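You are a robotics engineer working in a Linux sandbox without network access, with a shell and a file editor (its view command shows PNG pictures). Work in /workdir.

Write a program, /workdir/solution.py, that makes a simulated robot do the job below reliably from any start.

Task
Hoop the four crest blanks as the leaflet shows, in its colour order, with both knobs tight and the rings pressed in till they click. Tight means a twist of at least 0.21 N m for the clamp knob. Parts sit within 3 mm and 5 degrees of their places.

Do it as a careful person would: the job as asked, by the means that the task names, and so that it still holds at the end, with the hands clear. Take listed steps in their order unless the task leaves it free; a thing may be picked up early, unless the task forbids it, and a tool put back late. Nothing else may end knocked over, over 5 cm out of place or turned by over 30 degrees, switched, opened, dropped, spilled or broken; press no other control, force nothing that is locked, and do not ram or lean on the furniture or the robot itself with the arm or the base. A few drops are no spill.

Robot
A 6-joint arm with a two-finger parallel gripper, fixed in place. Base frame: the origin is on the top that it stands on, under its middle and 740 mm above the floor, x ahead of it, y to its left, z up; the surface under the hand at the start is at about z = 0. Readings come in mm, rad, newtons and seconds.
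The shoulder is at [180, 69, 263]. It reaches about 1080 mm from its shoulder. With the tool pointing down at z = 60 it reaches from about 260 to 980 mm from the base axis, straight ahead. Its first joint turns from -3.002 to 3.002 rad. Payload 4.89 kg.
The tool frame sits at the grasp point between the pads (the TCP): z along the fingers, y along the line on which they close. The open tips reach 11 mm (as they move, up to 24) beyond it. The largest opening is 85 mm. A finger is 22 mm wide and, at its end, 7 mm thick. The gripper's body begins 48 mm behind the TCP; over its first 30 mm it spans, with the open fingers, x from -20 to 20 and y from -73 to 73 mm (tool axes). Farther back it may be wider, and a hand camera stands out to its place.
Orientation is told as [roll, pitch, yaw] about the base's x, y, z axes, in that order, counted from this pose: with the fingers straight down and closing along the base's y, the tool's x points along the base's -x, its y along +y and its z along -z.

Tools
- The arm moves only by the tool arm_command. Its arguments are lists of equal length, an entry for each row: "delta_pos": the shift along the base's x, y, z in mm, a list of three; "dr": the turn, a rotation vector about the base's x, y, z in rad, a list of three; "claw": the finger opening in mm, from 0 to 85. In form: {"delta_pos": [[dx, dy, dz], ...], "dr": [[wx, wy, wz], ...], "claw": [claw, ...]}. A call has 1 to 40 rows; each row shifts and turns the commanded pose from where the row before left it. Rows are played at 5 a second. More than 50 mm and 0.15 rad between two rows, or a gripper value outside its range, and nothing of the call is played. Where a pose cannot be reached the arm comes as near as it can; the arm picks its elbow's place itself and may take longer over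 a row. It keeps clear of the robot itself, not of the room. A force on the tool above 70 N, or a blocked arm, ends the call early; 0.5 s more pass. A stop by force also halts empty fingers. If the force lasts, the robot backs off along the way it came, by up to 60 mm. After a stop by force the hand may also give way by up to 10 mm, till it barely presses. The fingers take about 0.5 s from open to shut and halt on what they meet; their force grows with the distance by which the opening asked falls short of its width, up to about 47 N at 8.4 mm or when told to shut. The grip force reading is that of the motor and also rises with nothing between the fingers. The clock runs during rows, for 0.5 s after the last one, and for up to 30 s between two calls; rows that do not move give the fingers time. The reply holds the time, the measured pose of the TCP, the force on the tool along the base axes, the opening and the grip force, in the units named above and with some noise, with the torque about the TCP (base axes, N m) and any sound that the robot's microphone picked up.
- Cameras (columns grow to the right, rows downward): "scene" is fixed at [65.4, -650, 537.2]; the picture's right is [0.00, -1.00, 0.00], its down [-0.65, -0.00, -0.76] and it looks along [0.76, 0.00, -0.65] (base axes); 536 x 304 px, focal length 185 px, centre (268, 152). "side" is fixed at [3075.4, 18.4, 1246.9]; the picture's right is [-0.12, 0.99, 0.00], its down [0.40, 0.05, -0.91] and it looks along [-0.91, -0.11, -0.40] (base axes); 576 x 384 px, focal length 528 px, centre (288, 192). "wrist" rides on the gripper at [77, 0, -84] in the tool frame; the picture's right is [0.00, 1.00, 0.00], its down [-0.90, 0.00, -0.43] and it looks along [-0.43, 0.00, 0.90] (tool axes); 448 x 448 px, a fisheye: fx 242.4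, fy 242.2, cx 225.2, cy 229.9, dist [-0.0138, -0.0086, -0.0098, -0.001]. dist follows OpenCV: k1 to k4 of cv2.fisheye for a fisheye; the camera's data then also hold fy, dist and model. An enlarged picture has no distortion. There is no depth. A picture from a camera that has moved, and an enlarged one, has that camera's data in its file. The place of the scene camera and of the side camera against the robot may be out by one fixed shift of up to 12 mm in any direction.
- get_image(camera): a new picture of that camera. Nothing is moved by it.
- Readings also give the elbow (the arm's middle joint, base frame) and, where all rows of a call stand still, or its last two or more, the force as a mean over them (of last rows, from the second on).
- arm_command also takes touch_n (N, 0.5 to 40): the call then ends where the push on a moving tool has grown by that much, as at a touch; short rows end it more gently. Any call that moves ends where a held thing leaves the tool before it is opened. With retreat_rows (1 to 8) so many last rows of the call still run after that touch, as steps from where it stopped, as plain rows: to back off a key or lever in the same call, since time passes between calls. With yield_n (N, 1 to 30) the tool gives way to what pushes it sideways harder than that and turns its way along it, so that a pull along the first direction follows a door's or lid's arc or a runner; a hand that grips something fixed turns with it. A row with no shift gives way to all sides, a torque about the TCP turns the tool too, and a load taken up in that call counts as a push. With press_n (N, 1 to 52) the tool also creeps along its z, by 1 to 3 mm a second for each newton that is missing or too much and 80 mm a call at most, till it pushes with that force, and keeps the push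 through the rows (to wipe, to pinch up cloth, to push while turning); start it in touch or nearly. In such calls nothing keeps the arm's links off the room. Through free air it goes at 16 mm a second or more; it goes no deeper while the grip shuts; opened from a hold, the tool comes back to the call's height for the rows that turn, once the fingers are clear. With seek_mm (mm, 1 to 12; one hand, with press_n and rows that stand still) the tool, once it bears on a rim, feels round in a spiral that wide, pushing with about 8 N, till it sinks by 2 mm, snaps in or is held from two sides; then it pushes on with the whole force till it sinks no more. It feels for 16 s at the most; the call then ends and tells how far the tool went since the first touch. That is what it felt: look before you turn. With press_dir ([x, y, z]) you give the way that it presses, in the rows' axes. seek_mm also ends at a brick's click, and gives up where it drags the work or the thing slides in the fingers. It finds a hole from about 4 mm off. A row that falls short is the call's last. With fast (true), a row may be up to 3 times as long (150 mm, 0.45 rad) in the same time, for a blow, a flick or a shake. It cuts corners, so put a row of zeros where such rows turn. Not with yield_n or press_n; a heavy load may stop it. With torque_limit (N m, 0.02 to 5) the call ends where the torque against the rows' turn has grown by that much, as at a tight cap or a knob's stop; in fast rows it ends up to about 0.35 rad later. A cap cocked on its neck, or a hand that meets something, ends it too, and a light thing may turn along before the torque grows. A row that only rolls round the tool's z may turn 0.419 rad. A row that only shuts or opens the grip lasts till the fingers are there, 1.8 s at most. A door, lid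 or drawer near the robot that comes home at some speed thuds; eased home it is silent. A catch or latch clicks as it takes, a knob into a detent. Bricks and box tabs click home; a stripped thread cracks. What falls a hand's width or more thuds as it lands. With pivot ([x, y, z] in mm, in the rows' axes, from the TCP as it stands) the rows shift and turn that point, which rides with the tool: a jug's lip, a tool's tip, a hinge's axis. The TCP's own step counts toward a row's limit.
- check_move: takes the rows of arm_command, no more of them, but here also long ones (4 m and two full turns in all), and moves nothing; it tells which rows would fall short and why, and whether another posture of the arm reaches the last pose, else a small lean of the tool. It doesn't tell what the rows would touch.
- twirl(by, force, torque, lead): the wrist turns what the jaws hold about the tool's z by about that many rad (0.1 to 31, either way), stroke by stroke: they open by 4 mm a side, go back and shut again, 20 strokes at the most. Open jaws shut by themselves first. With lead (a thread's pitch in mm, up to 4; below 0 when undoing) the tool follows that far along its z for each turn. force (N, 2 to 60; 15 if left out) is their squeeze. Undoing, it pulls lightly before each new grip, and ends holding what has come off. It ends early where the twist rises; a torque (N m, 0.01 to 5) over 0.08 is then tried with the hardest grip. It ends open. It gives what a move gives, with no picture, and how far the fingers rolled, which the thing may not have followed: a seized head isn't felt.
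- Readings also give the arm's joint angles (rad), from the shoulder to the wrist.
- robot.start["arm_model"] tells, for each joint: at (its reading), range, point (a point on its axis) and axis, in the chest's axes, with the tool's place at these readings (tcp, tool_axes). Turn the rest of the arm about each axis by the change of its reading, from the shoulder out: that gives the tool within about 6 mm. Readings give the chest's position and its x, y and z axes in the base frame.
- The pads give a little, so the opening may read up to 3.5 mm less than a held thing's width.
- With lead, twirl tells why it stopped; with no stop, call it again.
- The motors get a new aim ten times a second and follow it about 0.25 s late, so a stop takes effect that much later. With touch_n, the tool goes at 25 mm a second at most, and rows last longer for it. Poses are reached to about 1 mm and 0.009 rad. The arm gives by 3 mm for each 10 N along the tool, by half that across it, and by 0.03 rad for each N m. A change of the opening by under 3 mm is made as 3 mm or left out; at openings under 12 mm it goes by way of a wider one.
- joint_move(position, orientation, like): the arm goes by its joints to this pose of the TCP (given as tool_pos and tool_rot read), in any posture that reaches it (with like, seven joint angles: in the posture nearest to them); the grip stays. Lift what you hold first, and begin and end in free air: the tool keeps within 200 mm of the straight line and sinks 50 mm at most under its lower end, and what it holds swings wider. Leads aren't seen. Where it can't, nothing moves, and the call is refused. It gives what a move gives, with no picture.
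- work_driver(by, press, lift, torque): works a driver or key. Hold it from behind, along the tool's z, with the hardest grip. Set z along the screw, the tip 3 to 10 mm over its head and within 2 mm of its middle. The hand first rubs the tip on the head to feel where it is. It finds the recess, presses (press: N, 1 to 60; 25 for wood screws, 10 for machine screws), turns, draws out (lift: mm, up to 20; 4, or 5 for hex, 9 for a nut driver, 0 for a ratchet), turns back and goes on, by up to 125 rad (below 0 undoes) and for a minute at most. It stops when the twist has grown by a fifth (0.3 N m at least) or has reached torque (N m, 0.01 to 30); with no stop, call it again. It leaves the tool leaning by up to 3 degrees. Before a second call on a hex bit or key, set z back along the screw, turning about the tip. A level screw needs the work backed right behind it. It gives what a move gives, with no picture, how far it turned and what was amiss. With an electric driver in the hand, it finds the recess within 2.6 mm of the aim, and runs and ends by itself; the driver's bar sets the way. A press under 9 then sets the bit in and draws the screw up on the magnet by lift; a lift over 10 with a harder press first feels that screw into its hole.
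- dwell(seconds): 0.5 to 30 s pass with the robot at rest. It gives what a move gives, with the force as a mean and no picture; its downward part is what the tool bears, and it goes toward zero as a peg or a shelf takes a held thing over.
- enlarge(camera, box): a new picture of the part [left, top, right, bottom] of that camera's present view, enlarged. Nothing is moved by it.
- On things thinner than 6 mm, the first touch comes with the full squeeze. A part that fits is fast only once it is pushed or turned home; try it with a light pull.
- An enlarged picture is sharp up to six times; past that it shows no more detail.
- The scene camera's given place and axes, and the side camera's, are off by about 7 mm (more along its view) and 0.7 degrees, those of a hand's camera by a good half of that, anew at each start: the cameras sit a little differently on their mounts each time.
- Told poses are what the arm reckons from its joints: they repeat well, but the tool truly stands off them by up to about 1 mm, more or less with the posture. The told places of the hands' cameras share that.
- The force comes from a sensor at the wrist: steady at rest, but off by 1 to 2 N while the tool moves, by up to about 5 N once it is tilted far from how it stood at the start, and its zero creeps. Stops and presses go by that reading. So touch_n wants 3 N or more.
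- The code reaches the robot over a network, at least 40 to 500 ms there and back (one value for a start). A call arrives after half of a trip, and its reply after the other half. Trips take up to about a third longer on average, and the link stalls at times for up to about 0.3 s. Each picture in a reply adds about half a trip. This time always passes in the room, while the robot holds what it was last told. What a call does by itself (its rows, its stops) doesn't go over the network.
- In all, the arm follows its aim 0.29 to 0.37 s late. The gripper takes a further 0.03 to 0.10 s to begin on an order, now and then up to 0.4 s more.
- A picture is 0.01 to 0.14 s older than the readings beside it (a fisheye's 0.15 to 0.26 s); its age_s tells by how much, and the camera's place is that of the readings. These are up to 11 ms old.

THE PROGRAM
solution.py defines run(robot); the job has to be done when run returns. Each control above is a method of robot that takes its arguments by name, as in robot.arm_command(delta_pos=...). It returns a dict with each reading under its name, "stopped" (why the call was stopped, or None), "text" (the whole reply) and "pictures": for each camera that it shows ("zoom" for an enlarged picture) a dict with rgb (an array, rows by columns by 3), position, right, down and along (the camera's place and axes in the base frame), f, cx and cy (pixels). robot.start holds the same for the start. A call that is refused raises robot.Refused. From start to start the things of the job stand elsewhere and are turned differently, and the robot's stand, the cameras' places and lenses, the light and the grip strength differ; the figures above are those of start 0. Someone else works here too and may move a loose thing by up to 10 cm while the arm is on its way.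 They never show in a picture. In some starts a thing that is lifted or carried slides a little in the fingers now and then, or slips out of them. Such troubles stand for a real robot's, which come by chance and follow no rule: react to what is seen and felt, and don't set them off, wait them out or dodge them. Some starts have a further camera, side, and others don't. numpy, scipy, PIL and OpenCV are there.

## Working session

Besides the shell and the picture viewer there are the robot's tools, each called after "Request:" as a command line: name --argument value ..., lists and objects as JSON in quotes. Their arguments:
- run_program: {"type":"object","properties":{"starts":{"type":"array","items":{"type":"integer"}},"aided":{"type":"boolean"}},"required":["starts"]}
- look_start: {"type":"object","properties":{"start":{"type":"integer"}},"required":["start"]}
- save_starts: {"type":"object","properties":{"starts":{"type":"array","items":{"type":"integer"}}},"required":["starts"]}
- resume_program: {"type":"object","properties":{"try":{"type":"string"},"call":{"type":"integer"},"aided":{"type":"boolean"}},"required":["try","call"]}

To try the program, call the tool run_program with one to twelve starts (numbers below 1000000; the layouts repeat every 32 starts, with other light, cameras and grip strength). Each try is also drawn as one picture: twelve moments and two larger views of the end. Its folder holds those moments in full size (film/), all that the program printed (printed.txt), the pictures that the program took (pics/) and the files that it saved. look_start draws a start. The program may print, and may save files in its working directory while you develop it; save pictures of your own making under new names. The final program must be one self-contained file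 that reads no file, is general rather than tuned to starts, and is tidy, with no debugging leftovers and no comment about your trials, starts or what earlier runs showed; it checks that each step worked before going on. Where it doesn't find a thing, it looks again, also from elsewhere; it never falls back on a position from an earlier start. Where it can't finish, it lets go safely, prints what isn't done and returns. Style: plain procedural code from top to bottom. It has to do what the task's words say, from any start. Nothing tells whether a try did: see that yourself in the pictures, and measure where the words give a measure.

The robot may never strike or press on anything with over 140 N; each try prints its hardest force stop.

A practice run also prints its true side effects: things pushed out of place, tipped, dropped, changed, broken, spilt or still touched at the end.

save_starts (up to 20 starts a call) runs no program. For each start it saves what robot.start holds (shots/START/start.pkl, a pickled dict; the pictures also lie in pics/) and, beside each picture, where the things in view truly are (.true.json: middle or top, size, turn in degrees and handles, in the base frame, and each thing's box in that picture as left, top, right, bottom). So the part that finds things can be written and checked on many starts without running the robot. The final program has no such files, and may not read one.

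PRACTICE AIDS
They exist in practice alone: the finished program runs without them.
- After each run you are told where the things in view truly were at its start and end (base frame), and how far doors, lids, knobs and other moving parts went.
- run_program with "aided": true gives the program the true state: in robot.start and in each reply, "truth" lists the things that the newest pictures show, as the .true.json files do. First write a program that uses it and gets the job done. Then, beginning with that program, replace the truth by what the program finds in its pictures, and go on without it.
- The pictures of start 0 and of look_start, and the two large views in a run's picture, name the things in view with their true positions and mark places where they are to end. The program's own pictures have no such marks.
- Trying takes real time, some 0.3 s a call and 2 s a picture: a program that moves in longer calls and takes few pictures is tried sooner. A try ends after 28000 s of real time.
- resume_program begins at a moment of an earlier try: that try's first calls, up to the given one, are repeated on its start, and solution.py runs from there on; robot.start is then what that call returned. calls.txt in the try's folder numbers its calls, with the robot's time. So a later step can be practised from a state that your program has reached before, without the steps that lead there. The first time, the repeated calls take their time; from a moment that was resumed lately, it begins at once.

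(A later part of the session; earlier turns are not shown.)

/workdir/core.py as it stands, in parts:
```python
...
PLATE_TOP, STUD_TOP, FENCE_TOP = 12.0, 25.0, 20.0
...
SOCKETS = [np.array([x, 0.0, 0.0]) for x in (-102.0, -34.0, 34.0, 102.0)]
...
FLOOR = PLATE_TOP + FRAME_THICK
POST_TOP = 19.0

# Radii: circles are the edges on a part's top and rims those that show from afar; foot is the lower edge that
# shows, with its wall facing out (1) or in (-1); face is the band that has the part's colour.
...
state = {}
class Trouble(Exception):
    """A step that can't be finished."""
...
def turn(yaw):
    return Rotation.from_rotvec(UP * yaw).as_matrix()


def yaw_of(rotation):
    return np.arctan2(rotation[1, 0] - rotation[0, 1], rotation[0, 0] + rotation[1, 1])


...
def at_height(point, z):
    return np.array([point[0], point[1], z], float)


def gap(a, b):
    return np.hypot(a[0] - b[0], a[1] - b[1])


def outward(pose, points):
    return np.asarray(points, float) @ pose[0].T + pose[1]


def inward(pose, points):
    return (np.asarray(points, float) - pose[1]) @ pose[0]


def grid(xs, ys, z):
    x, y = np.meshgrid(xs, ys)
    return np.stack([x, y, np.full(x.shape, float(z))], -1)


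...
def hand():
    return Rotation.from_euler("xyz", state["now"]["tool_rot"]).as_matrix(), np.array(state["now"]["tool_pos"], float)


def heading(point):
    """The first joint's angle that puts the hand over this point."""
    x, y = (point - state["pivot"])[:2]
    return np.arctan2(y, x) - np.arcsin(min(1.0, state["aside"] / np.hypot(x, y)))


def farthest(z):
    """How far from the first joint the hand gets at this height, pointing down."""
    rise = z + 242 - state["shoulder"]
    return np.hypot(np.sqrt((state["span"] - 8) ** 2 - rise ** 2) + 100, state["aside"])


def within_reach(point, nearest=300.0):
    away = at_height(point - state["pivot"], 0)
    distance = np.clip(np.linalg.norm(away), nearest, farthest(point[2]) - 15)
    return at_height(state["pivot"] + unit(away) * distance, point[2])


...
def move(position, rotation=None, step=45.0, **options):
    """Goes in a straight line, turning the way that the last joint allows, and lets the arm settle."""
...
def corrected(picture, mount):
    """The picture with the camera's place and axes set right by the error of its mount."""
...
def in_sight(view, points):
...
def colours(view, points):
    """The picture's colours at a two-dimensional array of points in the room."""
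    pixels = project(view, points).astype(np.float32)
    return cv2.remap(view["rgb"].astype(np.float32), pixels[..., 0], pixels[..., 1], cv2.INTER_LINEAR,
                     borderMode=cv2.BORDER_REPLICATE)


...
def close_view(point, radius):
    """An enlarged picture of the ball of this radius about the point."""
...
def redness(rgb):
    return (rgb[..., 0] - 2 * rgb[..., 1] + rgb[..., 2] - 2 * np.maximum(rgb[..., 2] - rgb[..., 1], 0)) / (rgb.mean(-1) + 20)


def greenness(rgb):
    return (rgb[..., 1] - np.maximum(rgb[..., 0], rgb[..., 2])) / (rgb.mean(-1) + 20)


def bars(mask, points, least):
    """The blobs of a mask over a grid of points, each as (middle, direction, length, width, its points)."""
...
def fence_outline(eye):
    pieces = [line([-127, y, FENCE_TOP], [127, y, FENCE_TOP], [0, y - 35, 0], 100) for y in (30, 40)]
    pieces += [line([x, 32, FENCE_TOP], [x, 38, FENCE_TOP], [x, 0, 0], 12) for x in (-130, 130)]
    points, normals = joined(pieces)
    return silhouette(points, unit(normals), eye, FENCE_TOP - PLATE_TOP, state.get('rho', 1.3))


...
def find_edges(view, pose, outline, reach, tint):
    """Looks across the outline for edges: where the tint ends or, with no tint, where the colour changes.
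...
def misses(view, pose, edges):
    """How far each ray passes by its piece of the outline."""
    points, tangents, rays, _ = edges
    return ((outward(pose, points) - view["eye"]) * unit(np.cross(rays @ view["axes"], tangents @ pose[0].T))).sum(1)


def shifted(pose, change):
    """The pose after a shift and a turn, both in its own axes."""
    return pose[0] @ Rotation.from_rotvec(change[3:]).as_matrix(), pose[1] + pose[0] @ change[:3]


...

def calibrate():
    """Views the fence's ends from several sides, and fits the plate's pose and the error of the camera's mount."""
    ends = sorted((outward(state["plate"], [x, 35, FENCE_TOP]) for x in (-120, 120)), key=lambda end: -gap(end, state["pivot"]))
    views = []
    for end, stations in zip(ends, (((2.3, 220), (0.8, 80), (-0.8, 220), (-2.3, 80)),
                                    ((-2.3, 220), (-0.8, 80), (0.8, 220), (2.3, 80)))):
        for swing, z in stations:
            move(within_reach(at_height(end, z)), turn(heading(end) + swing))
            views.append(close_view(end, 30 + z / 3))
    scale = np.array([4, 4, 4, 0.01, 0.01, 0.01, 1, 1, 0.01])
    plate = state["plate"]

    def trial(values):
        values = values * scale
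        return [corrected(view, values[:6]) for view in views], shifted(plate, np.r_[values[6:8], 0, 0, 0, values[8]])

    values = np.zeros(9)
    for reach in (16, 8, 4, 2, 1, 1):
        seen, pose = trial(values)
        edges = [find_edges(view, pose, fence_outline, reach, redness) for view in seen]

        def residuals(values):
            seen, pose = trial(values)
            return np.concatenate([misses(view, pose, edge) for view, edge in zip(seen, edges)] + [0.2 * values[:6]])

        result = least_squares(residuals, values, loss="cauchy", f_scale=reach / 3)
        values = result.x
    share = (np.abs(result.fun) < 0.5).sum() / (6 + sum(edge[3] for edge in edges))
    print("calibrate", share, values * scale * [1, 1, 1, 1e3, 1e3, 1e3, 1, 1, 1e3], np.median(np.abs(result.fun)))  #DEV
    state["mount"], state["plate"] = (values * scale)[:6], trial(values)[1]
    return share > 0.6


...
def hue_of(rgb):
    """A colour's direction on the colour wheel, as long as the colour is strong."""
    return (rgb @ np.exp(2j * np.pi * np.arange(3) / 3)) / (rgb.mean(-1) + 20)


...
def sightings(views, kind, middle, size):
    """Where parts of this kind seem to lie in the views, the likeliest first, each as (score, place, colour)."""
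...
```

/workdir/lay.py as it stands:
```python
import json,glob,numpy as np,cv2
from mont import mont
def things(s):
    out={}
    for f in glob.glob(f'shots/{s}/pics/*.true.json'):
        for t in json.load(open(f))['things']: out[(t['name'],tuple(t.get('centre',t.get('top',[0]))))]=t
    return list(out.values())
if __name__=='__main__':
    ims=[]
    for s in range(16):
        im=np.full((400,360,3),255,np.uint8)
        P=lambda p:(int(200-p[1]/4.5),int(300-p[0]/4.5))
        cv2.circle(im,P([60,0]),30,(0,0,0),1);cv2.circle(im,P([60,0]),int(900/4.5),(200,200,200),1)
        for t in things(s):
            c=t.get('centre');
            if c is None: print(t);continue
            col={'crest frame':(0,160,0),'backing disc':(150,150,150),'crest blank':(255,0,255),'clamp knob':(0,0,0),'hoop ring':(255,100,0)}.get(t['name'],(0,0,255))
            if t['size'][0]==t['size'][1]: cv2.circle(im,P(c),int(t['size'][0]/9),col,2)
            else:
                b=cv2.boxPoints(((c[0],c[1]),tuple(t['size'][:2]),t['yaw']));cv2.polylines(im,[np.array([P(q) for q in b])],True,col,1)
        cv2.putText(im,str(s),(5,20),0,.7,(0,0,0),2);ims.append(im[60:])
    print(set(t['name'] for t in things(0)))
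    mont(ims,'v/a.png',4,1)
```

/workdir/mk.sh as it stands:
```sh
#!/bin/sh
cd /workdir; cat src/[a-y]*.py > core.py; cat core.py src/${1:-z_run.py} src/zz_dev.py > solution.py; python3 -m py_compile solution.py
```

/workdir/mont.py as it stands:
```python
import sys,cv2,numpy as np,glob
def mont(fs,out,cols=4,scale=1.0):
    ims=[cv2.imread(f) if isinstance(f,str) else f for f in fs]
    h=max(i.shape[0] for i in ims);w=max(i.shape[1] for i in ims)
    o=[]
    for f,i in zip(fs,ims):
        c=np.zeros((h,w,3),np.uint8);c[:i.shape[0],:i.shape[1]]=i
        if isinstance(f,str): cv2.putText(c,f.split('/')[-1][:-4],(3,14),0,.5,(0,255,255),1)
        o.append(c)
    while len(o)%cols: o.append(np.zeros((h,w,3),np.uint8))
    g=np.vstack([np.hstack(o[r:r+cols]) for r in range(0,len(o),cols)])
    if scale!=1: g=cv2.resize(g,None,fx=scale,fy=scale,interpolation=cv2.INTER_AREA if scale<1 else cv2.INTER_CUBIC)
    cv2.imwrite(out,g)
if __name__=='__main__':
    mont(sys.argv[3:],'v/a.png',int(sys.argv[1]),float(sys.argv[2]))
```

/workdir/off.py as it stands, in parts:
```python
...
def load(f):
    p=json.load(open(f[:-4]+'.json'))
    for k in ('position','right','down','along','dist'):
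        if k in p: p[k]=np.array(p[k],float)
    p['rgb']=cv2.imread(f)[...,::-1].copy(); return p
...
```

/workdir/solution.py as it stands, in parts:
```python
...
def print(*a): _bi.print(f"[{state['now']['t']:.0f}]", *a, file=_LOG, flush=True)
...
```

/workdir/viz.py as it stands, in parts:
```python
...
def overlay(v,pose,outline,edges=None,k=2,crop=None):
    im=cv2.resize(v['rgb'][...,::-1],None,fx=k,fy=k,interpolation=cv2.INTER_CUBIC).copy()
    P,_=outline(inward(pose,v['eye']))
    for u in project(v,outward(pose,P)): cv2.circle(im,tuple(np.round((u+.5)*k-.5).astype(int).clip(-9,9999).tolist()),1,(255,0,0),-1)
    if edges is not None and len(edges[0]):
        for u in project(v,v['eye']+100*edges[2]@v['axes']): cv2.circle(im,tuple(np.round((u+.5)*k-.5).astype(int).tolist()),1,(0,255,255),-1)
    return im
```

```bash
cd /workdir
sed -i "s/state.get('rho', 1.3))/2.1)/" src/d2_fit.py
python3 - <<'E'
s=open('/workdir/src/e_survey.py').read()
i=s.index('def calibrate')
s=s[:i]+'''def calibrate():
    """Views the fence's ends from several sides, and fits the plate's pose and the error of the camera's mount."""
    plate = state["plate"]
    near, far = sorted(outward(plate, [[-130, 35, FENCE_TOP], [130, 35, FENCE_TOP]]), key=lambda end: gap(end, state["pivot"]))
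    views = []
    for ends, swing in (([near, far], 2.3), ([near, far], -0.8), ([far], -2.3), ([far], 0.8), ([near], 2.3), ([near], -0.8)):
        middle = np.mean(ends, 0)
        rotation = turn(heading(middle) + swing)
        move(at_height(middle + 45 * rotation[:, 0], 170) if len(ends) == 2 else at_height(middle, 75), rotation)
        views += [close_view(end, 50) for end in ends]
    scale = np.array([4, 4, 4, 0.01, 0.01, 0.01, 1, 1, 0.01])

    def trial(values):
        values = values * scale
        return [corrected(view, values[:6]) for view in views], shifted(plate, np.r_[values[6:8], 0, 0, 0, values[8]])

    def residuals(values):
        seen, pose = trial(values)
        return np.concatenate([misses(view, pose, edge) for view, edge in zip(seen, edges)] + [0.2 * values[:6]])

    values = np.zeros(9)
    for reach in (16, 8, 4, 2, 1, 1):
        seen, pose = trial(values)
        edges = [find_edges(view, pose, fence_outline, reach, redness) for view in seen]
        result = least_squares(residuals, values, loss="cauchy", f_scale=reach / 3)
        values = result.x
    share = (np.abs(result.fun[:-6]) < 0.4).sum() / (1 + sum(edge[3] for edge in edges))
    print("calibrate", share, values * scale * [1, 1, 1, 1e3, 1e3, 1e3, 1, 1, 1e3], np.median(np.abs(result.fun)))  #DEV
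    state["mount"], state["plate"] = (values * scale)[:6], trial(values)[1]
    return share > 0.6
'''
open('/workdir/src/e_survey.py','w').write(s)
E
cat > src/g_leaflet.py <<'E'


# ---------------------------------------------------------------- reading the leaflet

def drawings_in(view, middle, size):
    """The leaflet's drawings of the whole frame about this point, as poses on its face with their lengths."""
    points = outward((state["plate"][0], at_height(middle, 0)),
                     grid(np.arange(-size, size, 0.5), np.arange(-size, size, 0.5), DRAWING_HEIGHT))
    green = np.uint8((greenness(colours(view, points) / state["white"]) > 0.1) & in_sight(view, points))
    green = cv2.morphologyEx(green, cv2.MORPH_CLOSE, np.ones((3, 25), np.uint8))
    found = []
    for centre, along, length, width, _ in bars(green, points, 600):
        if 62 < length < 100 and width < 20 and abs(along @ state["plate"][0][:, 0]) > 0.94:
            along = along * np.sign(along @ state["plate"][0][:, 0])
            found.append(((turn(np.arctan2(along[1], along[0])), centre), length))
    return sorted(found, key=lambda drawing: -inward(state["plate"], drawing[0][1])[0])


def order_in(view, pose, length):
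    """The hues of a drawing's four blanks, in the order of the sockets, or None if it is not the view from above."""
    face = pose[0] @ Rotation.from_rotvec([np.pi / 2 - LEAFLET_LEAN, 0, 0]).as_matrix(), pose[1]
    scale = length / 372
    patch = grid(np.linspace(-8, 8, 7), np.linspace(-8, 8, 7), 0)
    hues = np.array([hue_of(np.median(colours(view, outward(face, (patch + socket) * scale)), (0, 1)) / state["white"])
                     for socket in SOCKETS])
    red = [redness(colours(view, outward(face, grid(np.linspace(-110, 110, 40), side * np.arange(28, 50), 0) * scale))
                   / state["white"]).max(0) for side in (1, -1)]
    above, below = (np.percentile(side, 15) for side in red)
    apart = min(abs(np.angle(a / b)) for a, b in itertools.combinations(hues, 2))
    print("drawing", inward(state["plate"], pose[1]), round(length), np.angle(hues), np.abs(hues), round(above, 2), round(below, 2), round(apart, 2))  #DEV
    if np.abs(hues).min() < 0.15 or apart < 0.35 or abs(above - below) < 0.25:
        return None
    return hues if above > below else hues[::-1]


def read_leaflet():
    """Finds the view from above on the leaflet behind the fence, and takes the colour order and the leaflet's place."""
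    plate = state["plate"]
    for x, y, z in ((100, 20, 260), (-60, 20, 260), (220, 20, 260), (100, 70, 330), (100, -20, 200), (-200, 20, 260)):
        move(within_reach(outward(plate, [x, y, z])), turn(yaw_of(plate[0]) + np.pi / 2))
        middle = outward(plate, [x + 30, y + 190, DRAWING_HEIGHT])
        for pose, _ in drawings_in(close_view(middle, 130), middle, 170):
            view = close_view(pose[1], 55)
            for pose, length in drawings_in(view, pose[1], 55):
                state["order"] = order_in(view, pose, length)
                if state["order"] is not None:
                    state["leaflet"] = pose[0], outward(pose, [-153, -DRAWING_HEIGHT * np.tan(LEAFLET_LEAN), -DRAWING_HEIGHT])
                    return
    raise Trouble("the colour order could not be read from the leaflet")
E
python3 - <<'E'
s=open('/workdir/src/a_head.py').read()
s=s.replace("POST_TOP = 19.0\n","POST_TOP = 19.0\nLEAFLET_LEAN, DRAWING_HEIGHT = np.radians(30), 59.0\n")
open('/workdir/src/a_head.py','w').write(s)
E
./mk.sh z_dev1.py
cat > t9.py <<'E'
from core import *
import pickle,time,sys
np.set_printoptions(suppress=True,precision=2,linewidth=200)
for s in sys.argv[1:]:
    d=pickle.load(open(f'{s}/dump.pkl','rb'));state.update(d['state'])
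    views=[v for v in d['views'][-5:] if v.get('dist') is not None]
    pts=outward(state['plate'],grid(np.arange(-300,300,5.),np.arange(-250,-50,5.),0))
    c=np.concatenate([colours(v,pts)[in_sight(v,pts)] for v in views]);w=np.median(c/c.mean(-1,keepdims=True),0);state['white']=w
    v=d['views'][-2];print(s,w)
    for pose,l in drawings_in(v,outward(state['plate'],[130,210,59]),170): order_in(v,pose,l)
    f=sightings(views,'blank',state['plate'][1],(560,380))
    print('    blanks',[(round(np.angle(hue_of(c/w)),2).item(),round(abs(hue_of(c/w)),2).item(),round(sc,2)) for sc,p,c in f if abs(hue_of(c/w))>.18 and sc>.4])
E
python3 t9.py runs/009_start* runs/010_start*
```

```text
runs/009_start0 [1.02 1.   0.97]
drawing [ 93.98 299.57  59.  ] 77 [ 0.01 -2.31  0.79 -1.49] [0.77 0.35 0.75 0.27] 0.39 -0.04 0.78
drawing [  0.01 305.59  59.  ] 62 [1.63 0.75 2.06 1.96] [0.1  0.2  0.28 0.26] -0.0 -0.06 0.1
    blanks [(-2.31, 0.48, 0.71), (-1.55, 0.36, 0.64), (0.82, 0.72, 0.55), (-0.01, 0.84, 0.55)]
runs/009_start1 [0.95 0.99 1.06]
drawing [ 58.25 296.47  59.  ] 76 [-0.   -2.28  0.79 -1.57] [0.77 0.36 0.74 0.29] 0.42 -0.04 0.71
    blanks [(-2.31, 0.48, 0.72), (-1.59, 0.36, 0.66), (0.82, 0.7, 0.62), (2.03, 0.19, 0.52), (-0.02, 0.79, 0.51)]
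runs/009_start2 [0.98 1.02 1.  ]
drawing [159.92 255.02  59.  ] 76 [ 0.01 -2.26  0.81 -1.44] [0.81 0.34 0.78 0.27] 0.41 0.0 0.8
drawing [ 57.15 261.8   59.  ] 82 [ 0.2  -2.71  0.7  -1.07] [0.16 0.03 0.15 0.09] 0.03 0.01 0.49
    blanks [(-2.31, 0.46, 0.7), (-1.55, 0.35, 0.65), (-0.01, 0.79, 0.57), (2.18, 0.19, 0.53), (0.85, 0.65, 0.53), (2.25, 0.2, 0.5)]
runs/009_start3 [0.99 1.   1.01]
drawing [172.1  322.16  59.  ] 82 [ 0.17 -2.25  0.83 -1.45] [0.11 0.09 0.14 0.13] -0.02 -0.03 0.66
drawing [ 65.73 294.65  59.  ] 80 [ 0.05 -0.34  0.57 -0.47] [0.45 0.14 0.38 0.15] 0.13 -0.03 0.14
    blanks [(-2.31, 0.47, 0.69), (-1.57, 0.36, 0.65), (-0.02, 0.8, 0.55), (0.85, 0.67, 0.52), (1.61, 0.2, 0.49)]
runs/009_start4 [0.99 1.   1.  ]
drawing [ 17.15 257.53  59.  ] 76 [ 0.01 -2.33  0.8  -1.59] [0.62 0.36 0.73 0.29] 0.41 -0.05 0.73
    blanks [(-2.32, 0.49, 0.78), (-1.57, 0.37, 0.76), (-0.02, 0.83, 0.7), (0.86, 0.7, 0.64)]
runs/009_start5 [1.05 1.   0.95]
drawing [180.77 228.76  59.  ] 75 [-0.02 -2.27  0.83 -1.62] [0.77 0.4  0.74 0.31] 0.44 -0.04 0.64
drawing [ 81.28 230.13  59.  ] 78 [ 0.12 -2.38  1.09 -1.52] [0.1  0.08 0.17 0.1 ] -0.02 -0.03 0.86
    blanks [(-2.3, 0.47, 0.7), (-1.57, 0.37, 0.65), (2.09, 0.19, 0.59), (1.26, 0.21, 0.56), (-0.03, 0.84, 0.56), (0.91, 0.69, 0.54)]
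runs/009_start6 [1.04 1.01 0.95]
drawing [ 59.45 275.73  59.  ] 78 [ 0.02 -2.28  0.81 -1.53] [0.77 0.36 0.76 0.27] 0.41 -0.04 0.75
    blanks [(-2.31, 0.47, 0.76), (-1.56, 0.36, 0.74), (-0.02, 0.84, 0.69), (0.86, 0.68, 0.64), (1.81, 0.2, 0.53), (1.37, 0.21, 0.48), (2.22, 0.18, 0.46), (2.21, 0.22, 0.46)]
runs/009_start7 [1.06 1.   0.94]
drawing [152.52 197.79  59.  ] 74 [ 0.01 -2.25  0.81 -1.42] [0.81 0.34 0.78 0.27] 0.45 -0.05 0.8
drawing [ 53.12 207.15  59.  ] 79 [ 0.16 -2.2   0.75 -0.59] [0.24 0.06 0.18 0.09] -0.03 -0.04 0.59
    blanks [(-2.3, 0.41, 0.68), (-1.55, 0.3, 0.61), (-0.01, 0.58, 0.51)]
runs/010_start14 [0.97 1.   1.03]
drawing [ 74.12 274.43  59.  ] 82 [-0.01 -2.29  0.79 -1.55] [0.78 0.38 0.76 0.3 ] 0.44 -0.03 0.74
    blanks [(-2.31, 0.48, 0.69), (-1.6, 0.35, 0.65), (-0.02, 0.76, 0.54), (1.44, 0.25, 0.49), (0.85, 0.59, 0.48)]
runs/010_start3 [0.99 1.   1.01]
drawing [168.61 335.87  59.  ] 82 [ 0.12 -2.39  0.84 -1.3 ] [0.12 0.09 0.13 0.11] -0.01 -0.03 0.72
drawing [ 62.33 308.66  59.  ] 81 [ 0.07 -0.37  0.68 -0.34] [0.46 0.12 0.37 0.16] 0.13 -0.03 0.03
    blanks [(-2.31, 0.48, 0.76), (-1.58, 0.36, 0.74), (-0.02, 0.8, 0.65), (0.84, 0.67, 0.63), (1.42, 0.19, 0.52)]
runs/010_start7 [1.06 1.   0.94]
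drawing [131.26 216.76  59.  ] 80 [ 0.02 -2.25  0.81 -1.44] [0.82 0.34 0.78 0.28] 0.43 -0.07 0.79
drawing [ 23.73 226.78  59.  ] 86 [ 0.31  1.59  0.76 -0.6 ] [0.11 0.02 0.17 0.07] -0.04 -0.06 0.45
    blanks [(-2.3, 0.48, 0.72), (-1.56, 0.38, 0.7), (-0.02, 0.87, 0.65), (0.84, 0.74, 0.63), (1.02, 0.19, 0.53), (1.45, 0.25, 0.5), (1.21, 0.2, 0.47), (0.99, 0.21, 0.45)]
runs/010_start9 [1.01 1.   0.99]
    blanks [(-2.3, 0.46, 0.66), (-1.58, 0.36, 0.61), (0.82, 0.74, 0.6), (-0.02, 0.85, 0.56)]
```

```bash
cd /workdir && python3 mont.py 3 1 $(for s in 3 9 14; do ls runs/010_start$s/pics/*zoom.png | tail -1; done) $(for s in 3 9 14; do ls runs/010_start$s/pics/*wrist.png | tail -3 | head -1; done)
```

```text
(no output)
```

View /workdir/v/a.png

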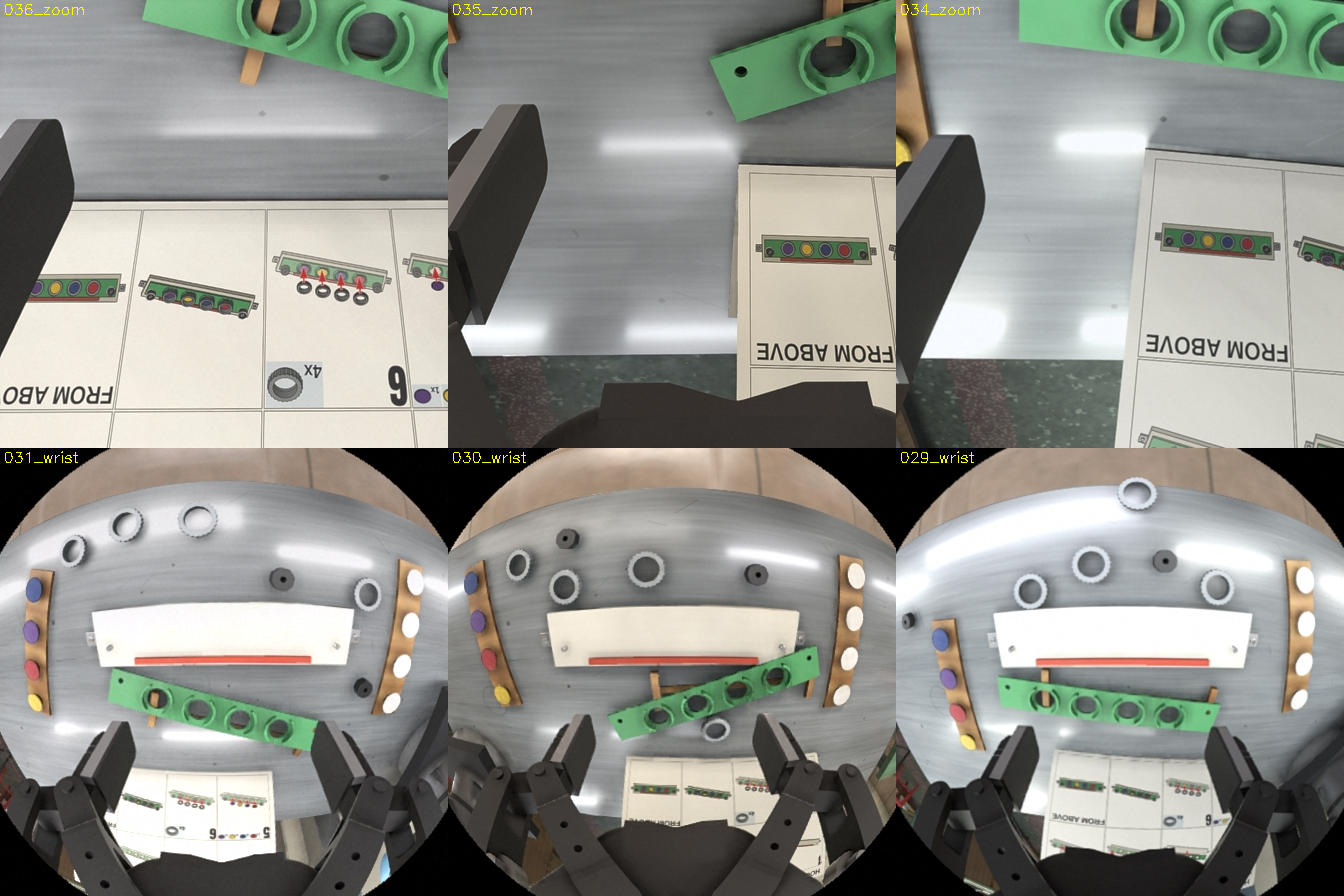

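```bash
cd /workdir && python3 - <<'E'
from core import *
import pickle
from lay import things
d=pickle.load(open('runs/011_start7/dump.pkl','rb'));state.update(d['state'])
print({k:state[k] for k in('pivot','aside','span','shoulder')},[round(farthest(z)) for z in (30,60,90,150,260)])
for s in range(16):
    T=[(round(gap(t['centre'],state['pivot'])),t['name'][-5:]) for t in things(s) if t['size'][0]==t['size'][1]];T.sort()
    print(s,T[:2],T[-3:])
print([t for s in range(16) for t in things(s) if 'board' in t['name']][0])
E
cat lib.py | head -80; cat ex5.py | head -120
```

```text
{'pivot': array([60.,  0.,  0.]), 'aside': np.float64(134.03925091540282), 'span': np.float64(816.9997717044686), 'shoulder': 263.1} [919, 918, 916, 909, 883]
0 [(248, ' disc'), (293, ' disc')] [(796, 'blank'), (854, ' ring'), (918, ' knob')]
1 [(298, 'blank'), (314, 'blank')] [(878, ' disc'), (893, ' disc'), (912, ' disc')]
2 [(212, ' disc'), (257, ' ring')] [(786, 'blank'), (811, 'blank'), (842, 'blank')]
3 [(237, ' disc'), (292, ' disc')] [(876, 'blank'), (881, 'blank'), (883, 'blank')]
4 [(284, 'blank'), (334, 'blank')] [(919, ' disc'), (951, ' disc'), (988, ' disc')]
5 [(403, 'blank'), (437, 'blank')] [(883, ' disc'), (923, ' disc'), (949, ' knob')]
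6 [(359, 'blank'), (418, 'blank')] [(850, ' disc'), (856, ' ring'), (904, ' disc')]
7 [(261, ' disc'), (304, ' disc')] [(811, 'blank'), (845, 'blank'), (884, ' knob')]
8 [(278, ' disc'), (305, ' knob')] [(873, 'blank'), (903, 'blank'), (936, ' knob')]
9 [(279, 'blank'), (339, 'blank')] [(860, ' disc'), (883, ' disc'), (911, ' disc')]
10 [(250, ' disc'), (275, ' disc')] [(821, 'blank'), (856, 'blank'), (896, 'blank')]
11 [(245, ' disc'), (307, ' disc')] [(810, 'blank'), (859, 'blank'), (867, ' knob')]
12 [(264, ' knob'), (306, 'blank')] [(902, ' disc'), (914, ' disc'), (959, ' ring')]
13 [(279, 'blank'), (333, 'blank')] [(857, ' disc'), (896, ' knob'), (897, ' disc')]
14 [(244, ' disc'), (312, ' disc')] [(855, 'blank'), (873, 'blank'), (981, ' knob')]
15 [(254, ' disc'), (262, ' ring')] [(839, 'blank'), (877, 'blank'), (920, 'blank')]
{'name': 'backing board', 'centre': [214.0, -281.0, 10.0], 'size': [60.0, 290.0, 19.0], 'yaw': -13.0, 'tilt': 0, 'foot_top_z': [0.0, 19.0], 'box': [64, 254, 181, 304]}
import numpy as np, cv2, pickle
from scipy.spatial.transform import Rotation as Rot
R0=np.diag([-1.,1,-1])
def toolR(r): return Rot.from_euler('xyz',r['tool_rot']).as_matrix()@R0
def down(yaw,pitch=0.,roll=0.): return Rot.from_euler('xyz',[roll,pitch,yaw]).as_matrix()@R0
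S={}
def goto(robot,p,yaw,pitch=0.,claw=None,step=45,**kw):
    r=S['r']
    if claw is not None: S['claw']=claw
    p0=np.array(r['tool_pos']);Ra=toolR(r);Rb=down(yaw,pitch)
    d=np.array(p,float)-p0; w=Rot.from_matrix(Rb@Ra.T).as_rotvec()
    n=int(max(1,np.ceil(np.linalg.norm(d)/step),np.ceil(np.linalg.norm(w)/.14)))
    S['r']=robot.arm_command(delta_pos=[(d/n).tolist()]*n,dr=[(w/n).tolist()]*n,claw=[S['claw']]*n,**kw)
    return S['r']
def proj(pic,P):
    P=np.atleast_2d(P)-pic['position']
    c=np.stack([P@pic['right'],P@pic['down'],P@pic['along']],1)
    if 'dist' in pic:
        rr=np.hypot(c[:,0],c[:,1])+1e-9; th=np.arctan2(rr,c[:,2]); k=pic['dist']
        td=th*(1+k[0]*th**2+k[1]*th**4+k[2]*th**6+k[3]*th**8)
        return np.stack([pic['cx']+pic['f']*td*c[:,0]/rr,pic['cy']+pic['fy']*td*c[:,1]/rr],1)
    return np.stack([pic['cx']+pic['f']*c[:,0]/c[:,2],pic['cy']+pic['f']*c[:,1]/c[:,2]],1)
def zoom(robot,P,half):
    if 'w' not in S or S['wr'] is not S['r']:
        S['w']=robot.get_image(camera='wrist')['pictures']['wrist']; S['wr']=S['r']
    u=proj(S['w'],P)[0]
    b=[int(u[0]-half),int(u[1]-half),int(u[0]+half),int(u[1]+half)]
    r=robot.enlarge(camera='wrist',box=b)
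    z=r['pictures']['zoom']
    print('zoom',b,r['text'],{k:v for k,v in z.items() if k!='rgb'})
    return z
LOG=open('log.txt','w')
def log(*a): print(*a,file=LOG,flush=True)
def short(r): return ' '.join(f"{k}={r[k]}" for k in ('t','tool_pos','tool_rot','ft_force','ft_torque','width','finger_force','stopped'))+' | '+' '.join(l for l in r['text'].split('\n') if l.split(':')[0] not in ('t','tool_pos','tool_rot','ft_force','ft_torque','width','finger_force','joint angles','elbow','chest position','chest axes',"joints allow a turn about the tool's z of"))
CAM=np.array([77.,0,-84]); CR=np.array([[0,1,0],[-.9035,0,-.4286],[-.4286,0,.9035]])
def nominal(r):
    R=toolR(r); A=CR@R.T
    return dict(position=np.array(r['tool_pos'])+R@CAM,right=A[0],down=A[1],along=A[2],f=242.4,fy=242.2,cx=225.2,cy=229.9,dist=np.array([-0.0138,-0.0086,-0.0098,-0.001]))
def zoom(robot,P,half,tag=''):
    u=proj(nominal(S['r']),P)[0]
    b=[max(0,int(u[0]-half)),max(0,int(u[1]-half)),min(447,int(u[0]+half)),min(447,int(u[1]+half))]
    r=robot.enlarge(camera='wrist',box=b)
    z=r['pictures']['zoom']
    log('zoom',tag,b,r['text'],z['f'])
    return z
def camover(robot,P,h,yaw,back=0):
    u=np.array([np.cos(yaw),np.sin(yaw),0])
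    goto(robot,np.array([P[0],P[1],h-84.])+u*(77-back),yaw)
    S['r']=robot.dwell(seconds=0.5)
def ext(w): return np.sqrt(57**2-(w/2-5)**2)-32.9
def grip(robot,w):
    S['claw']=w
    S['r']=robot.arm_command(delta_pos=[[0,0,0]]*3,dr=[[0,0,0]]*3,claw=[w]*3); log('grip',w,short(S['r']))
def fine(robot,p,yaw,tol=.35):
    for i in range(4):
        r=goto(robot,p,yaw)
        if np.hypot(*(np.array(r['tool_pos'])-p)[:2])<tol and abs(r['tool_rot'][2]-yaw)<.005: break
    log('fine',i,np.round(p,1),round(yaw,3),short(r))
def rel(robot,d,n=1,**kw):
    S['r']=robot.arm_command(delta_pos=[(np.array(d)/n).tolist()]*n,dr=[[0,0,0]]*n,claw=[S['claw']]*n,**kw); log('rel',d,kw,short(S['r'])); return S['r']
def hand(robot,half=80): return zoom(robot,np.array(S['r']['tool_pos'])-[0,0,20],half)
def wrap(a): return (a+np.pi)%(2*np.pi)-np.pi
def heading(p): return np.arctan2(p[1],p[0]-60)-np.arcsin(134/np.hypot(p[0]-60,p[1]))
def goto(robot,p,yaw,pitch=0.,claw=None,step=45,**kw):
    r=S['r']
    if claw is not None: S['claw']=claw
    q=r['joint angles'];y0=q[0]-q[6];y0+=wrap(r['tool_rot'][2]-y0)
    y1=heading(p)+wrap(yaw-heading(p))
    p0=np.array(r['tool_pos']);d=np.array(p,float)-p0
    a=np.array([r['tool_rot'][0],r['tool_rot'][1],y0]);b=np.array([0,pitch,y1])
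    n=int(max(1,np.ceil(np.linalg.norm(d)/step),np.ceil(np.linalg.norm(b-a)/.14)))
    Rs=Rot.from_euler('xyz',np.linspace(a,b,n+1));w=(Rs[1:]*Rs[:-1].inv()).as_rotvec()
    for i in range(0,n,40):
        m=min(40,n-i)
        S['r']=robot.arm_command(delta_pos=[(d/n).tolist()]*m,dr=w[i:i+m].tolist(),claw=[S['claw']]*m,**kw)
    return S['r']
def run(robot):
    S['r']=robot.start;S['claw']=46
    for i in range(4):
        S['r']=robot.twirl(by=25,force=20,torque=.3,lead=1.25); log(short(S['r']))
        if S['r']['stopped']: break
    grip(robot,20)
    for i in range(3):
        S['r']=robot.arm_command(delta_pos=[[0,0,0]]*4,dr=[[0,0,-.01]]*2+[[0,0,0]]*2,claw=[20]*4); log('twist',short(S['r']))
    grip(robot,46)
    rel(robot,[0,0,50],2)
    r=S['r']; y=r['tool_rot'][2]
    goto(robot,[667,-263,110],0.)
    for name,K,z,th in (('back',[192.0,-277.0],19,2),('blank',[840.4,-213.9],19,3)):
        goto(robot,[*K,100],0,claw=56)
        fine(robot,[*K,z-.8+ext(44)],0)
        grip(robot,41); hand(robot,60)
        rel(robot,[0,0,40],2)
        T=np.array([499.2+34,-275.5])
        goto(robot,[*T,S['r']['tool_pos'][2]],0)
        fine(robot,[*T,28+ext(44)],0); hand(robot,60)
        rel(robot,[0,0,-12],8,touch_n=3); hand(robot,60)
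        grip(robot,50); rel(robot,[0,0,40],2); hand(robot,60)
    K=[403.3,-396]
    goto(robot,[*K,100],0,claw=66)
    fine(robot,[*K,7+ext(52)],0)
    grip(robot,44); hand(robot,60)
    rel(robot,[0,0,40],2)
    goto(robot,[*T,S['r']['tool_pos'][2]],0)
    fine(robot,[*T,29+7+ext(52)],0); hand(robot,60)
    rel(robot,[0,0,-10],8,touch_n=4); hand(robot,60)
    for f in (8,15,22,30,40,50):
        rel(robot,[0,0,0],5,press_n=f)
    hand(robot,60)
    print('ok')
```

```bash
cd /workdir && cat > src/z_dev1.py <<'E'


def run(robot):
    state.update(robot=robot, now=robot.start, claw=85.0, mount=np.zeros(6))
    state["aim"] = hand()
    state.update(pivot=np.array([60.,0,0]),aside=134.04,span=817.,shoulder=263.1)
    move(np.array([500.,100,100]),turn(0))
    def chk(p,R):
        r=robot.check_move(delta_pos=[(p-state['aim'][1]).tolist()],dr=[Rotation.from_matrix(R@state['aim'][0].T).as_rotvec().tolist()],claw=[60])
        return r
    print(chk(np.array([500.,0,100]),turn(0)))
    print(chk(np.array([1100.,0,100]),turn(0)))
    for rad in (915,925,950,990,1020):
        for th in (0,.1,.2,.3,.4,.5):
            p=np.array([60.+rad,0,40]);R=turn(heading(p))@Rotation.from_rotvec([0,-th,0]).as_matrix()
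            W=p+R[:,2]*242
            t=chk(p,R)['text']
            print(rad,th,round(farthest(W[2]-242)-100*(1-R[2,2])-gap(W,state['pivot'])),t[:60].replace('\n',' '))
    for rad in (180,195,210,240):
        for sw,th in ((0,0),(.8,0),(-.8,0),(1.6,0),(-1.6,0),(2.4,0),(-2.4,0),(0,-.2),(0,-.4)):
            p=np.array([60.+rad,0,40]);R=turn(heading(p)+sw)@Rotation.from_rotvec([0,-th,0]).as_matrix()
            t=chk(p,R)['text']
            print(rad,sw,th,t[:160].replace('\n',' '))
E
./mk.sh z_dev1.py
```

```text
(no output)
```

Request:
resume_program --try "011_start14" --call 3

```text
start 14: the program ran to its end; ended at 24 s after 69 calls; force stops 0; side effects: none; picture: runs/012_start14/film.png
truly, at the start (base frame, mm): crest frame middle [556.0, 257.0, 20.0], turned -143.0 degrees; backing disc middle [494.0, -128.0, 20.0], turned 58.0 degrees; crest blank middle [750.0, 484.0, 21.0], turned 41.0 degrees; backing disc middle [431.0, -88.0, 20.0], turned 58.0 degrees; crest blank middle [850.0, 372.0, 21.0], turned 41.0 degrees; backing disc middle [368.0, -48.0, 20.0], turned 58.0 degrees; crest blank middle [701.0, 540.0, 21.0], turned 41.0 degrees; backing disc middle [304.0, -8.0, 20.0], turned 58.0 degrees; crest blank middle [800.0, 428.0, 21.0], turned 41.0 degrees; clamp knob middle [656.0, 44.0, 11.0], turned 138.0 degrees; clamp knob middle [952.0, 409.0, 11.0], turned -122.0 degrees; hoop ring middle [580.0, 11.0, 7.0], turned -63.0 degrees; hoop ring middle [750.0, 1.0, 7.0], turned -7.0 degrees; hoop ring middle [721.0, 115.0, 7.0], turned -122.0 degrees; hoop ring middle [760.0, 199.0, 7.0], turned -140.0 degrees; backing board middle [399.0, -68.0, 10.0], turned 58.0 degrees
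truly, at the end (base frame, mm): crest frame middle [556.0, 257.0, 20.0], turned -143.0 degrees; backing disc middle [494.0, -128.0, 20.0], turned 58.0 degrees; crest blank middle [750.0, 484.0, 21.0], turned 41.0 degrees; backing disc middle [431.0, -88.0, 20.0], turned 58.0 degrees; crest blank middle [850.0, 372.0, 21.0], turned 41.0 degrees; backing disc middle [368.0, -48.0, 20.0], turned 58.0 degrees; crest blank middle [701.0, 540.0, 21.0], turned 41.0 degrees; backing disc middle [304.0, -8.0, 20.0], turned 58.0 degrees; crest blank middle [800.0, 428.0, 21.0], turned 41.0 degrees; clamp knob middle [656.0, 44.0, 11.0], turned 138.0 degrees; clamp knob middle [952.0, 409.0, 11.0], turned -122.0 degrees; hoop ring middle [580.0, 11.0, 7.0], turned -63.0 degrees; hoop ring middle [750.0, 1.0, 7.0], turned -7.0 degrees; hoop ring middle [721.0, 115.0, 7.0], turned -122.0 degrees; hoop ring middle [760.0, 199.0, 7.0], turned -140.0 degrees; frame rest middle [539.0, 223.0, 6.0], turned 38.0 degrees
```

```bash
cd /workdir && cut -c1-600 $(ls -d runs/* | tail -1)/log.txt
```

```text
[8] {'stopped': None, 'text': 'every row is in reach', 'every row is in reach': '', 'pictures': {}}
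[8] {'stopped': None, 'text': 'would fall short: row 1 (row 1: joint 3 at its end (1 is at the shoulder); short by 118.0 mm and 0.0 rad; no clear posture reaches the last pose from here)', 'would fall short': 'row 1 (row 1: joint 3 at its end (1 is at the shoulder); short by 118.0 mm and 0.0 rad; no clear posture reaches the last pose from here)', 'pictures': {}}
[8] 915 0 4 every row is in reach
[8] 915 0.1 27 every row is in reach
[8] 915 0.2 49 every row is in reach
[8] 915 0.3 70 every row is in reach
[8] 915 0.4 89 every row is in reach
[8] 915 0.5 106 every row is in reach
[8] 925 0 -6 every row is in reach
[8] 925 0.1 17 every row is in reach
[8] 925 0.2 39 every row is in reach
[8] 925 0.3 60 every row is in reach
[8] 925 0.4 79 every row is in reach
[8] 925 0.5 96 every row is in reach
[8] 950 0 -31 would fall short: row 1 (row 1: joint 3 at its end (1 is at 
[8] 950 0.1 -8 every row is in reach
[8] 950 0.2 14 every row is in reach
[8] 950 0.3 35 every row is in reach
[8] 950 0.4 54 every row is in reach
[8] 950 0.5 71 every row is in reach
[8] 990 0 -71 would fall short: row 1 (row 1: joint 3 at its end (1 is at 
[8] 990 0.1 -48 would fall short: row 1 (row 1: joint 3 at its end (1 is at 
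[8] 990 0.2 -26 would fall short: row 1 (row 1: joint 3 at its end (1 is at 
[8] 990 0.3 -5 every row is in reach
[8] 990 0.4 14 every row is in reach
[8] 990 0.5 31 every row is in reach
[8] 1020 0 -101 would fall short: row 1 (row 1: joint 3 at its end (1 is at 
[8] 1020 0.1 -78 would fall short: row 1 (row 1: joint 3 at its end (1 is at 
[8] 1020 0.2 -56 would fall short: row 1 (row 1: joint 3 at its end (1 is at 
[8] 1020 0.3 -35 would fall short: row 1 (row 1: joint 3 at its end (1 is at 
[8] 1020 0.4 -16 would fall short: row 1 (row 1: joint 3 at its end (1 is at 
[8] 1020 0.5 1 every row is in reach
[8] 180 0 0 would fall short: row 1 (row 1: the arm would meet the robot's body; short by 102.0 mm and 0.297 rad; no clear posture reaches the last pose from here; it does 
[8] 180 0.8 0 would fall short: row 1 (row 1: the arm would meet the robot's body; short by 102.0 mm and 0.017 rad; no clear posture reaches the last pose from here; it does 
[8] 180 -0.8 0 would fall short: row 1 (row 1: the arm would meet the robot's body; short by 103.0 mm and 0.593 rad; no clear posture reaches the last pose from here; it does 
[8] 180 1.6 0 would fall short: row 1 (row 1: the arm would meet the robot's body; short by 102.0 mm and 0.279 rad; no clear posture reaches the last pose from here; it does 
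[8] 180 -1.6 0 would fall short: row 1 (row 1: the arm would meet the robot's body; short by 102.0 mm and 0.873 rad; no clear posture reaches the last pose from here; it does 
[8] 180 2.4 0 would fall short: row 1 (row 1: the arm would meet the robot's body; short by 103.0 mm and 0.559 rad; no clear posture reaches the last pose from here; it does 
[8] 180 -2.4 0 would fall short: row 1 (row 1: the arm would meet the robot's body; short by 102.0 mm and 1.082 rad; no clear posture reaches the last pose from here; it does 
[8] 180 0 -0.2 would fall short: row 1 (row 1: the arm would meet the robot's body; short by 76.0 mm and 0.227 rad; no clear posture reaches the last pose from here; it does w
[8] 180 0 -0.4 would fall short: row 1 (row 1: the arm would meet the robot's body; short by 33.0 mm and 0.105 rad; no clear posture reaches the last pose from here; it does w
[8] 195 0 0 would fall short: row 1 (row 1: the arm would meet the robot's body; short by 88.0 mm and 0.244 rad; no clear posture reaches the last pose from here; it does w
[8] 195 0.8 0 would fall short: row 1 (row 1: the arm would meet the robot's body; short by 88.0 mm and 0.0 rad; no clear posture reaches the last pose from here; it does wit
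[8] 195 -0.8 0 would fall short: row 1 (row 1: the arm would meet the robot's body; short by 87.0 mm and 0.489 rad; another posture of the arm reaches the last pose)
[8] 195 1.6 0 would fall short: row 1 (row 1: the arm would meet the robot's body; short by 88.0 mm and 0.279 rad; another posture of the arm reaches the last pose)
[8] 195 -1.6 0 would fall short: row 1 (row 1: the arm would meet the robot's body; short by 88.0 mm and 0.768 rad; another posture of the arm reaches the last pose)
[8] 195 2.4 0 would fall short: row 1 (row 1: the arm would meet the robot's body; short by 88.0 mm and 0.541 rad; another posture of the arm reaches the last pose)
[8] 195 -2.4 0 would fall short: row 1 (row 1: the arm would meet the robot's body; short by 88.0 mm and 1.012 rad; another posture of the arm reaches the last pose)
[8] 195 0 -0.2 would fall short: row 1 (row 1: the arm would meet the robot's body; short by 57.0 mm and 0.157 rad; no clear posture reaches the last pose from here; it does w
[8] 195 0 -0.4 would fall short: row 1 (row 1: the arm would meet the robot's body; short by 6.0 mm and 0.017 rad; no clear posture reaches the last pose from here; it does wi
[8] 210 0 0 would fall short: row 1 (row 1: the arm would meet the robot's body; short by 74.0 mm and 0.209 rad; no clear posture reaches the last pose from here; it does w
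[8] 210 0.8 0 would fall short: row 1 (row 1: the arm would meet the robot's body; short by 74.0 mm and 0.035 rad; another posture of the arm reaches the last pose)
[8] 210 -0.8 0 would fall short: row 1 (row 1: the arm would meet the robot's body; short by 73.0 mm and 0.419 rad; another posture of the arm reaches the last pose)
[8] 210 1.6 0 would fall short: row 1 (row 1: the arm would meet the robot's body; short by 74.0 mm and 0.244 rad; another posture of the arm reaches the last pose)
[8] 210 -1.6 0 would fall short: row 1 (row 1: the arm would meet the robot's body; short by 73.0 mm and 0.646 rad; another posture of the arm reaches the last pose)
[8] 210 2.4 0 would fall short: row 1 (row 1: the arm would meet the robot's body; short by 73.0 mm and 0.471 rad; another posture of the arm reaches the last pose)
[8] 210 -2.4 0 would fall short: row 1 (row 1: the arm would meet the robot's body; short by 73.0 mm and 0.873 rad; another posture of the arm reaches the last pose)
[8] 210 0 -0.2 would fall short: row 1 (row 1: the arm would meet the robot's body; short by 36.0 mm and 0.105 rad; no clear posture reaches the last pose from here; it does w
[8] 210 0 -0.4 every row is in reach
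[8] 240 0 0 would fall short: row 1 (row 1: the arm would meet the robot's body; short by 45.0 mm and 0.122 rad; no clear posture reaches the last pose from here; it does w
[8] 240 0.8 0 would fall short: row 1 (row 1: the arm would meet the robot's body; short by 45.0 mm and 0.035 rad; another posture of the arm reaches the last pose)
[8] 240 -0.8 0 would fall short: row 1 (row 1: the arm would meet the robot's body; short by 43.0 mm and 0.262 rad; another posture of the arm reaches the last pose)
[8] 240 1.6 0 would fall short: row 1 (row 1: the arm would meet the robot's body; short by 44.0 mm and 0.192 rad; another posture of the arm reaches the last pose)
[8] 240 -1.6 0 would fall short: row 1 (row 1: the arm would meet the robot's body; short by 44.0 mm and 0.419 rad; another posture of the arm reaches the last pose)
[8] 240 2.4 0 would fall short: row 1 (row 1: the arm would meet the robot's body; short by 45.0 mm and 0.349 rad; another posture of the arm reaches the last pose)
[8] 240 -2.4 0 would fall short: row 1 (row 1: the arm would meet the robot's body; short by 43.0 mm and 0.559 rad; another posture of the arm reaches the last pose)
[8] 240 0 -0.2 every row is in reach
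[8] 240 0 -0.4 every row is in reach
```

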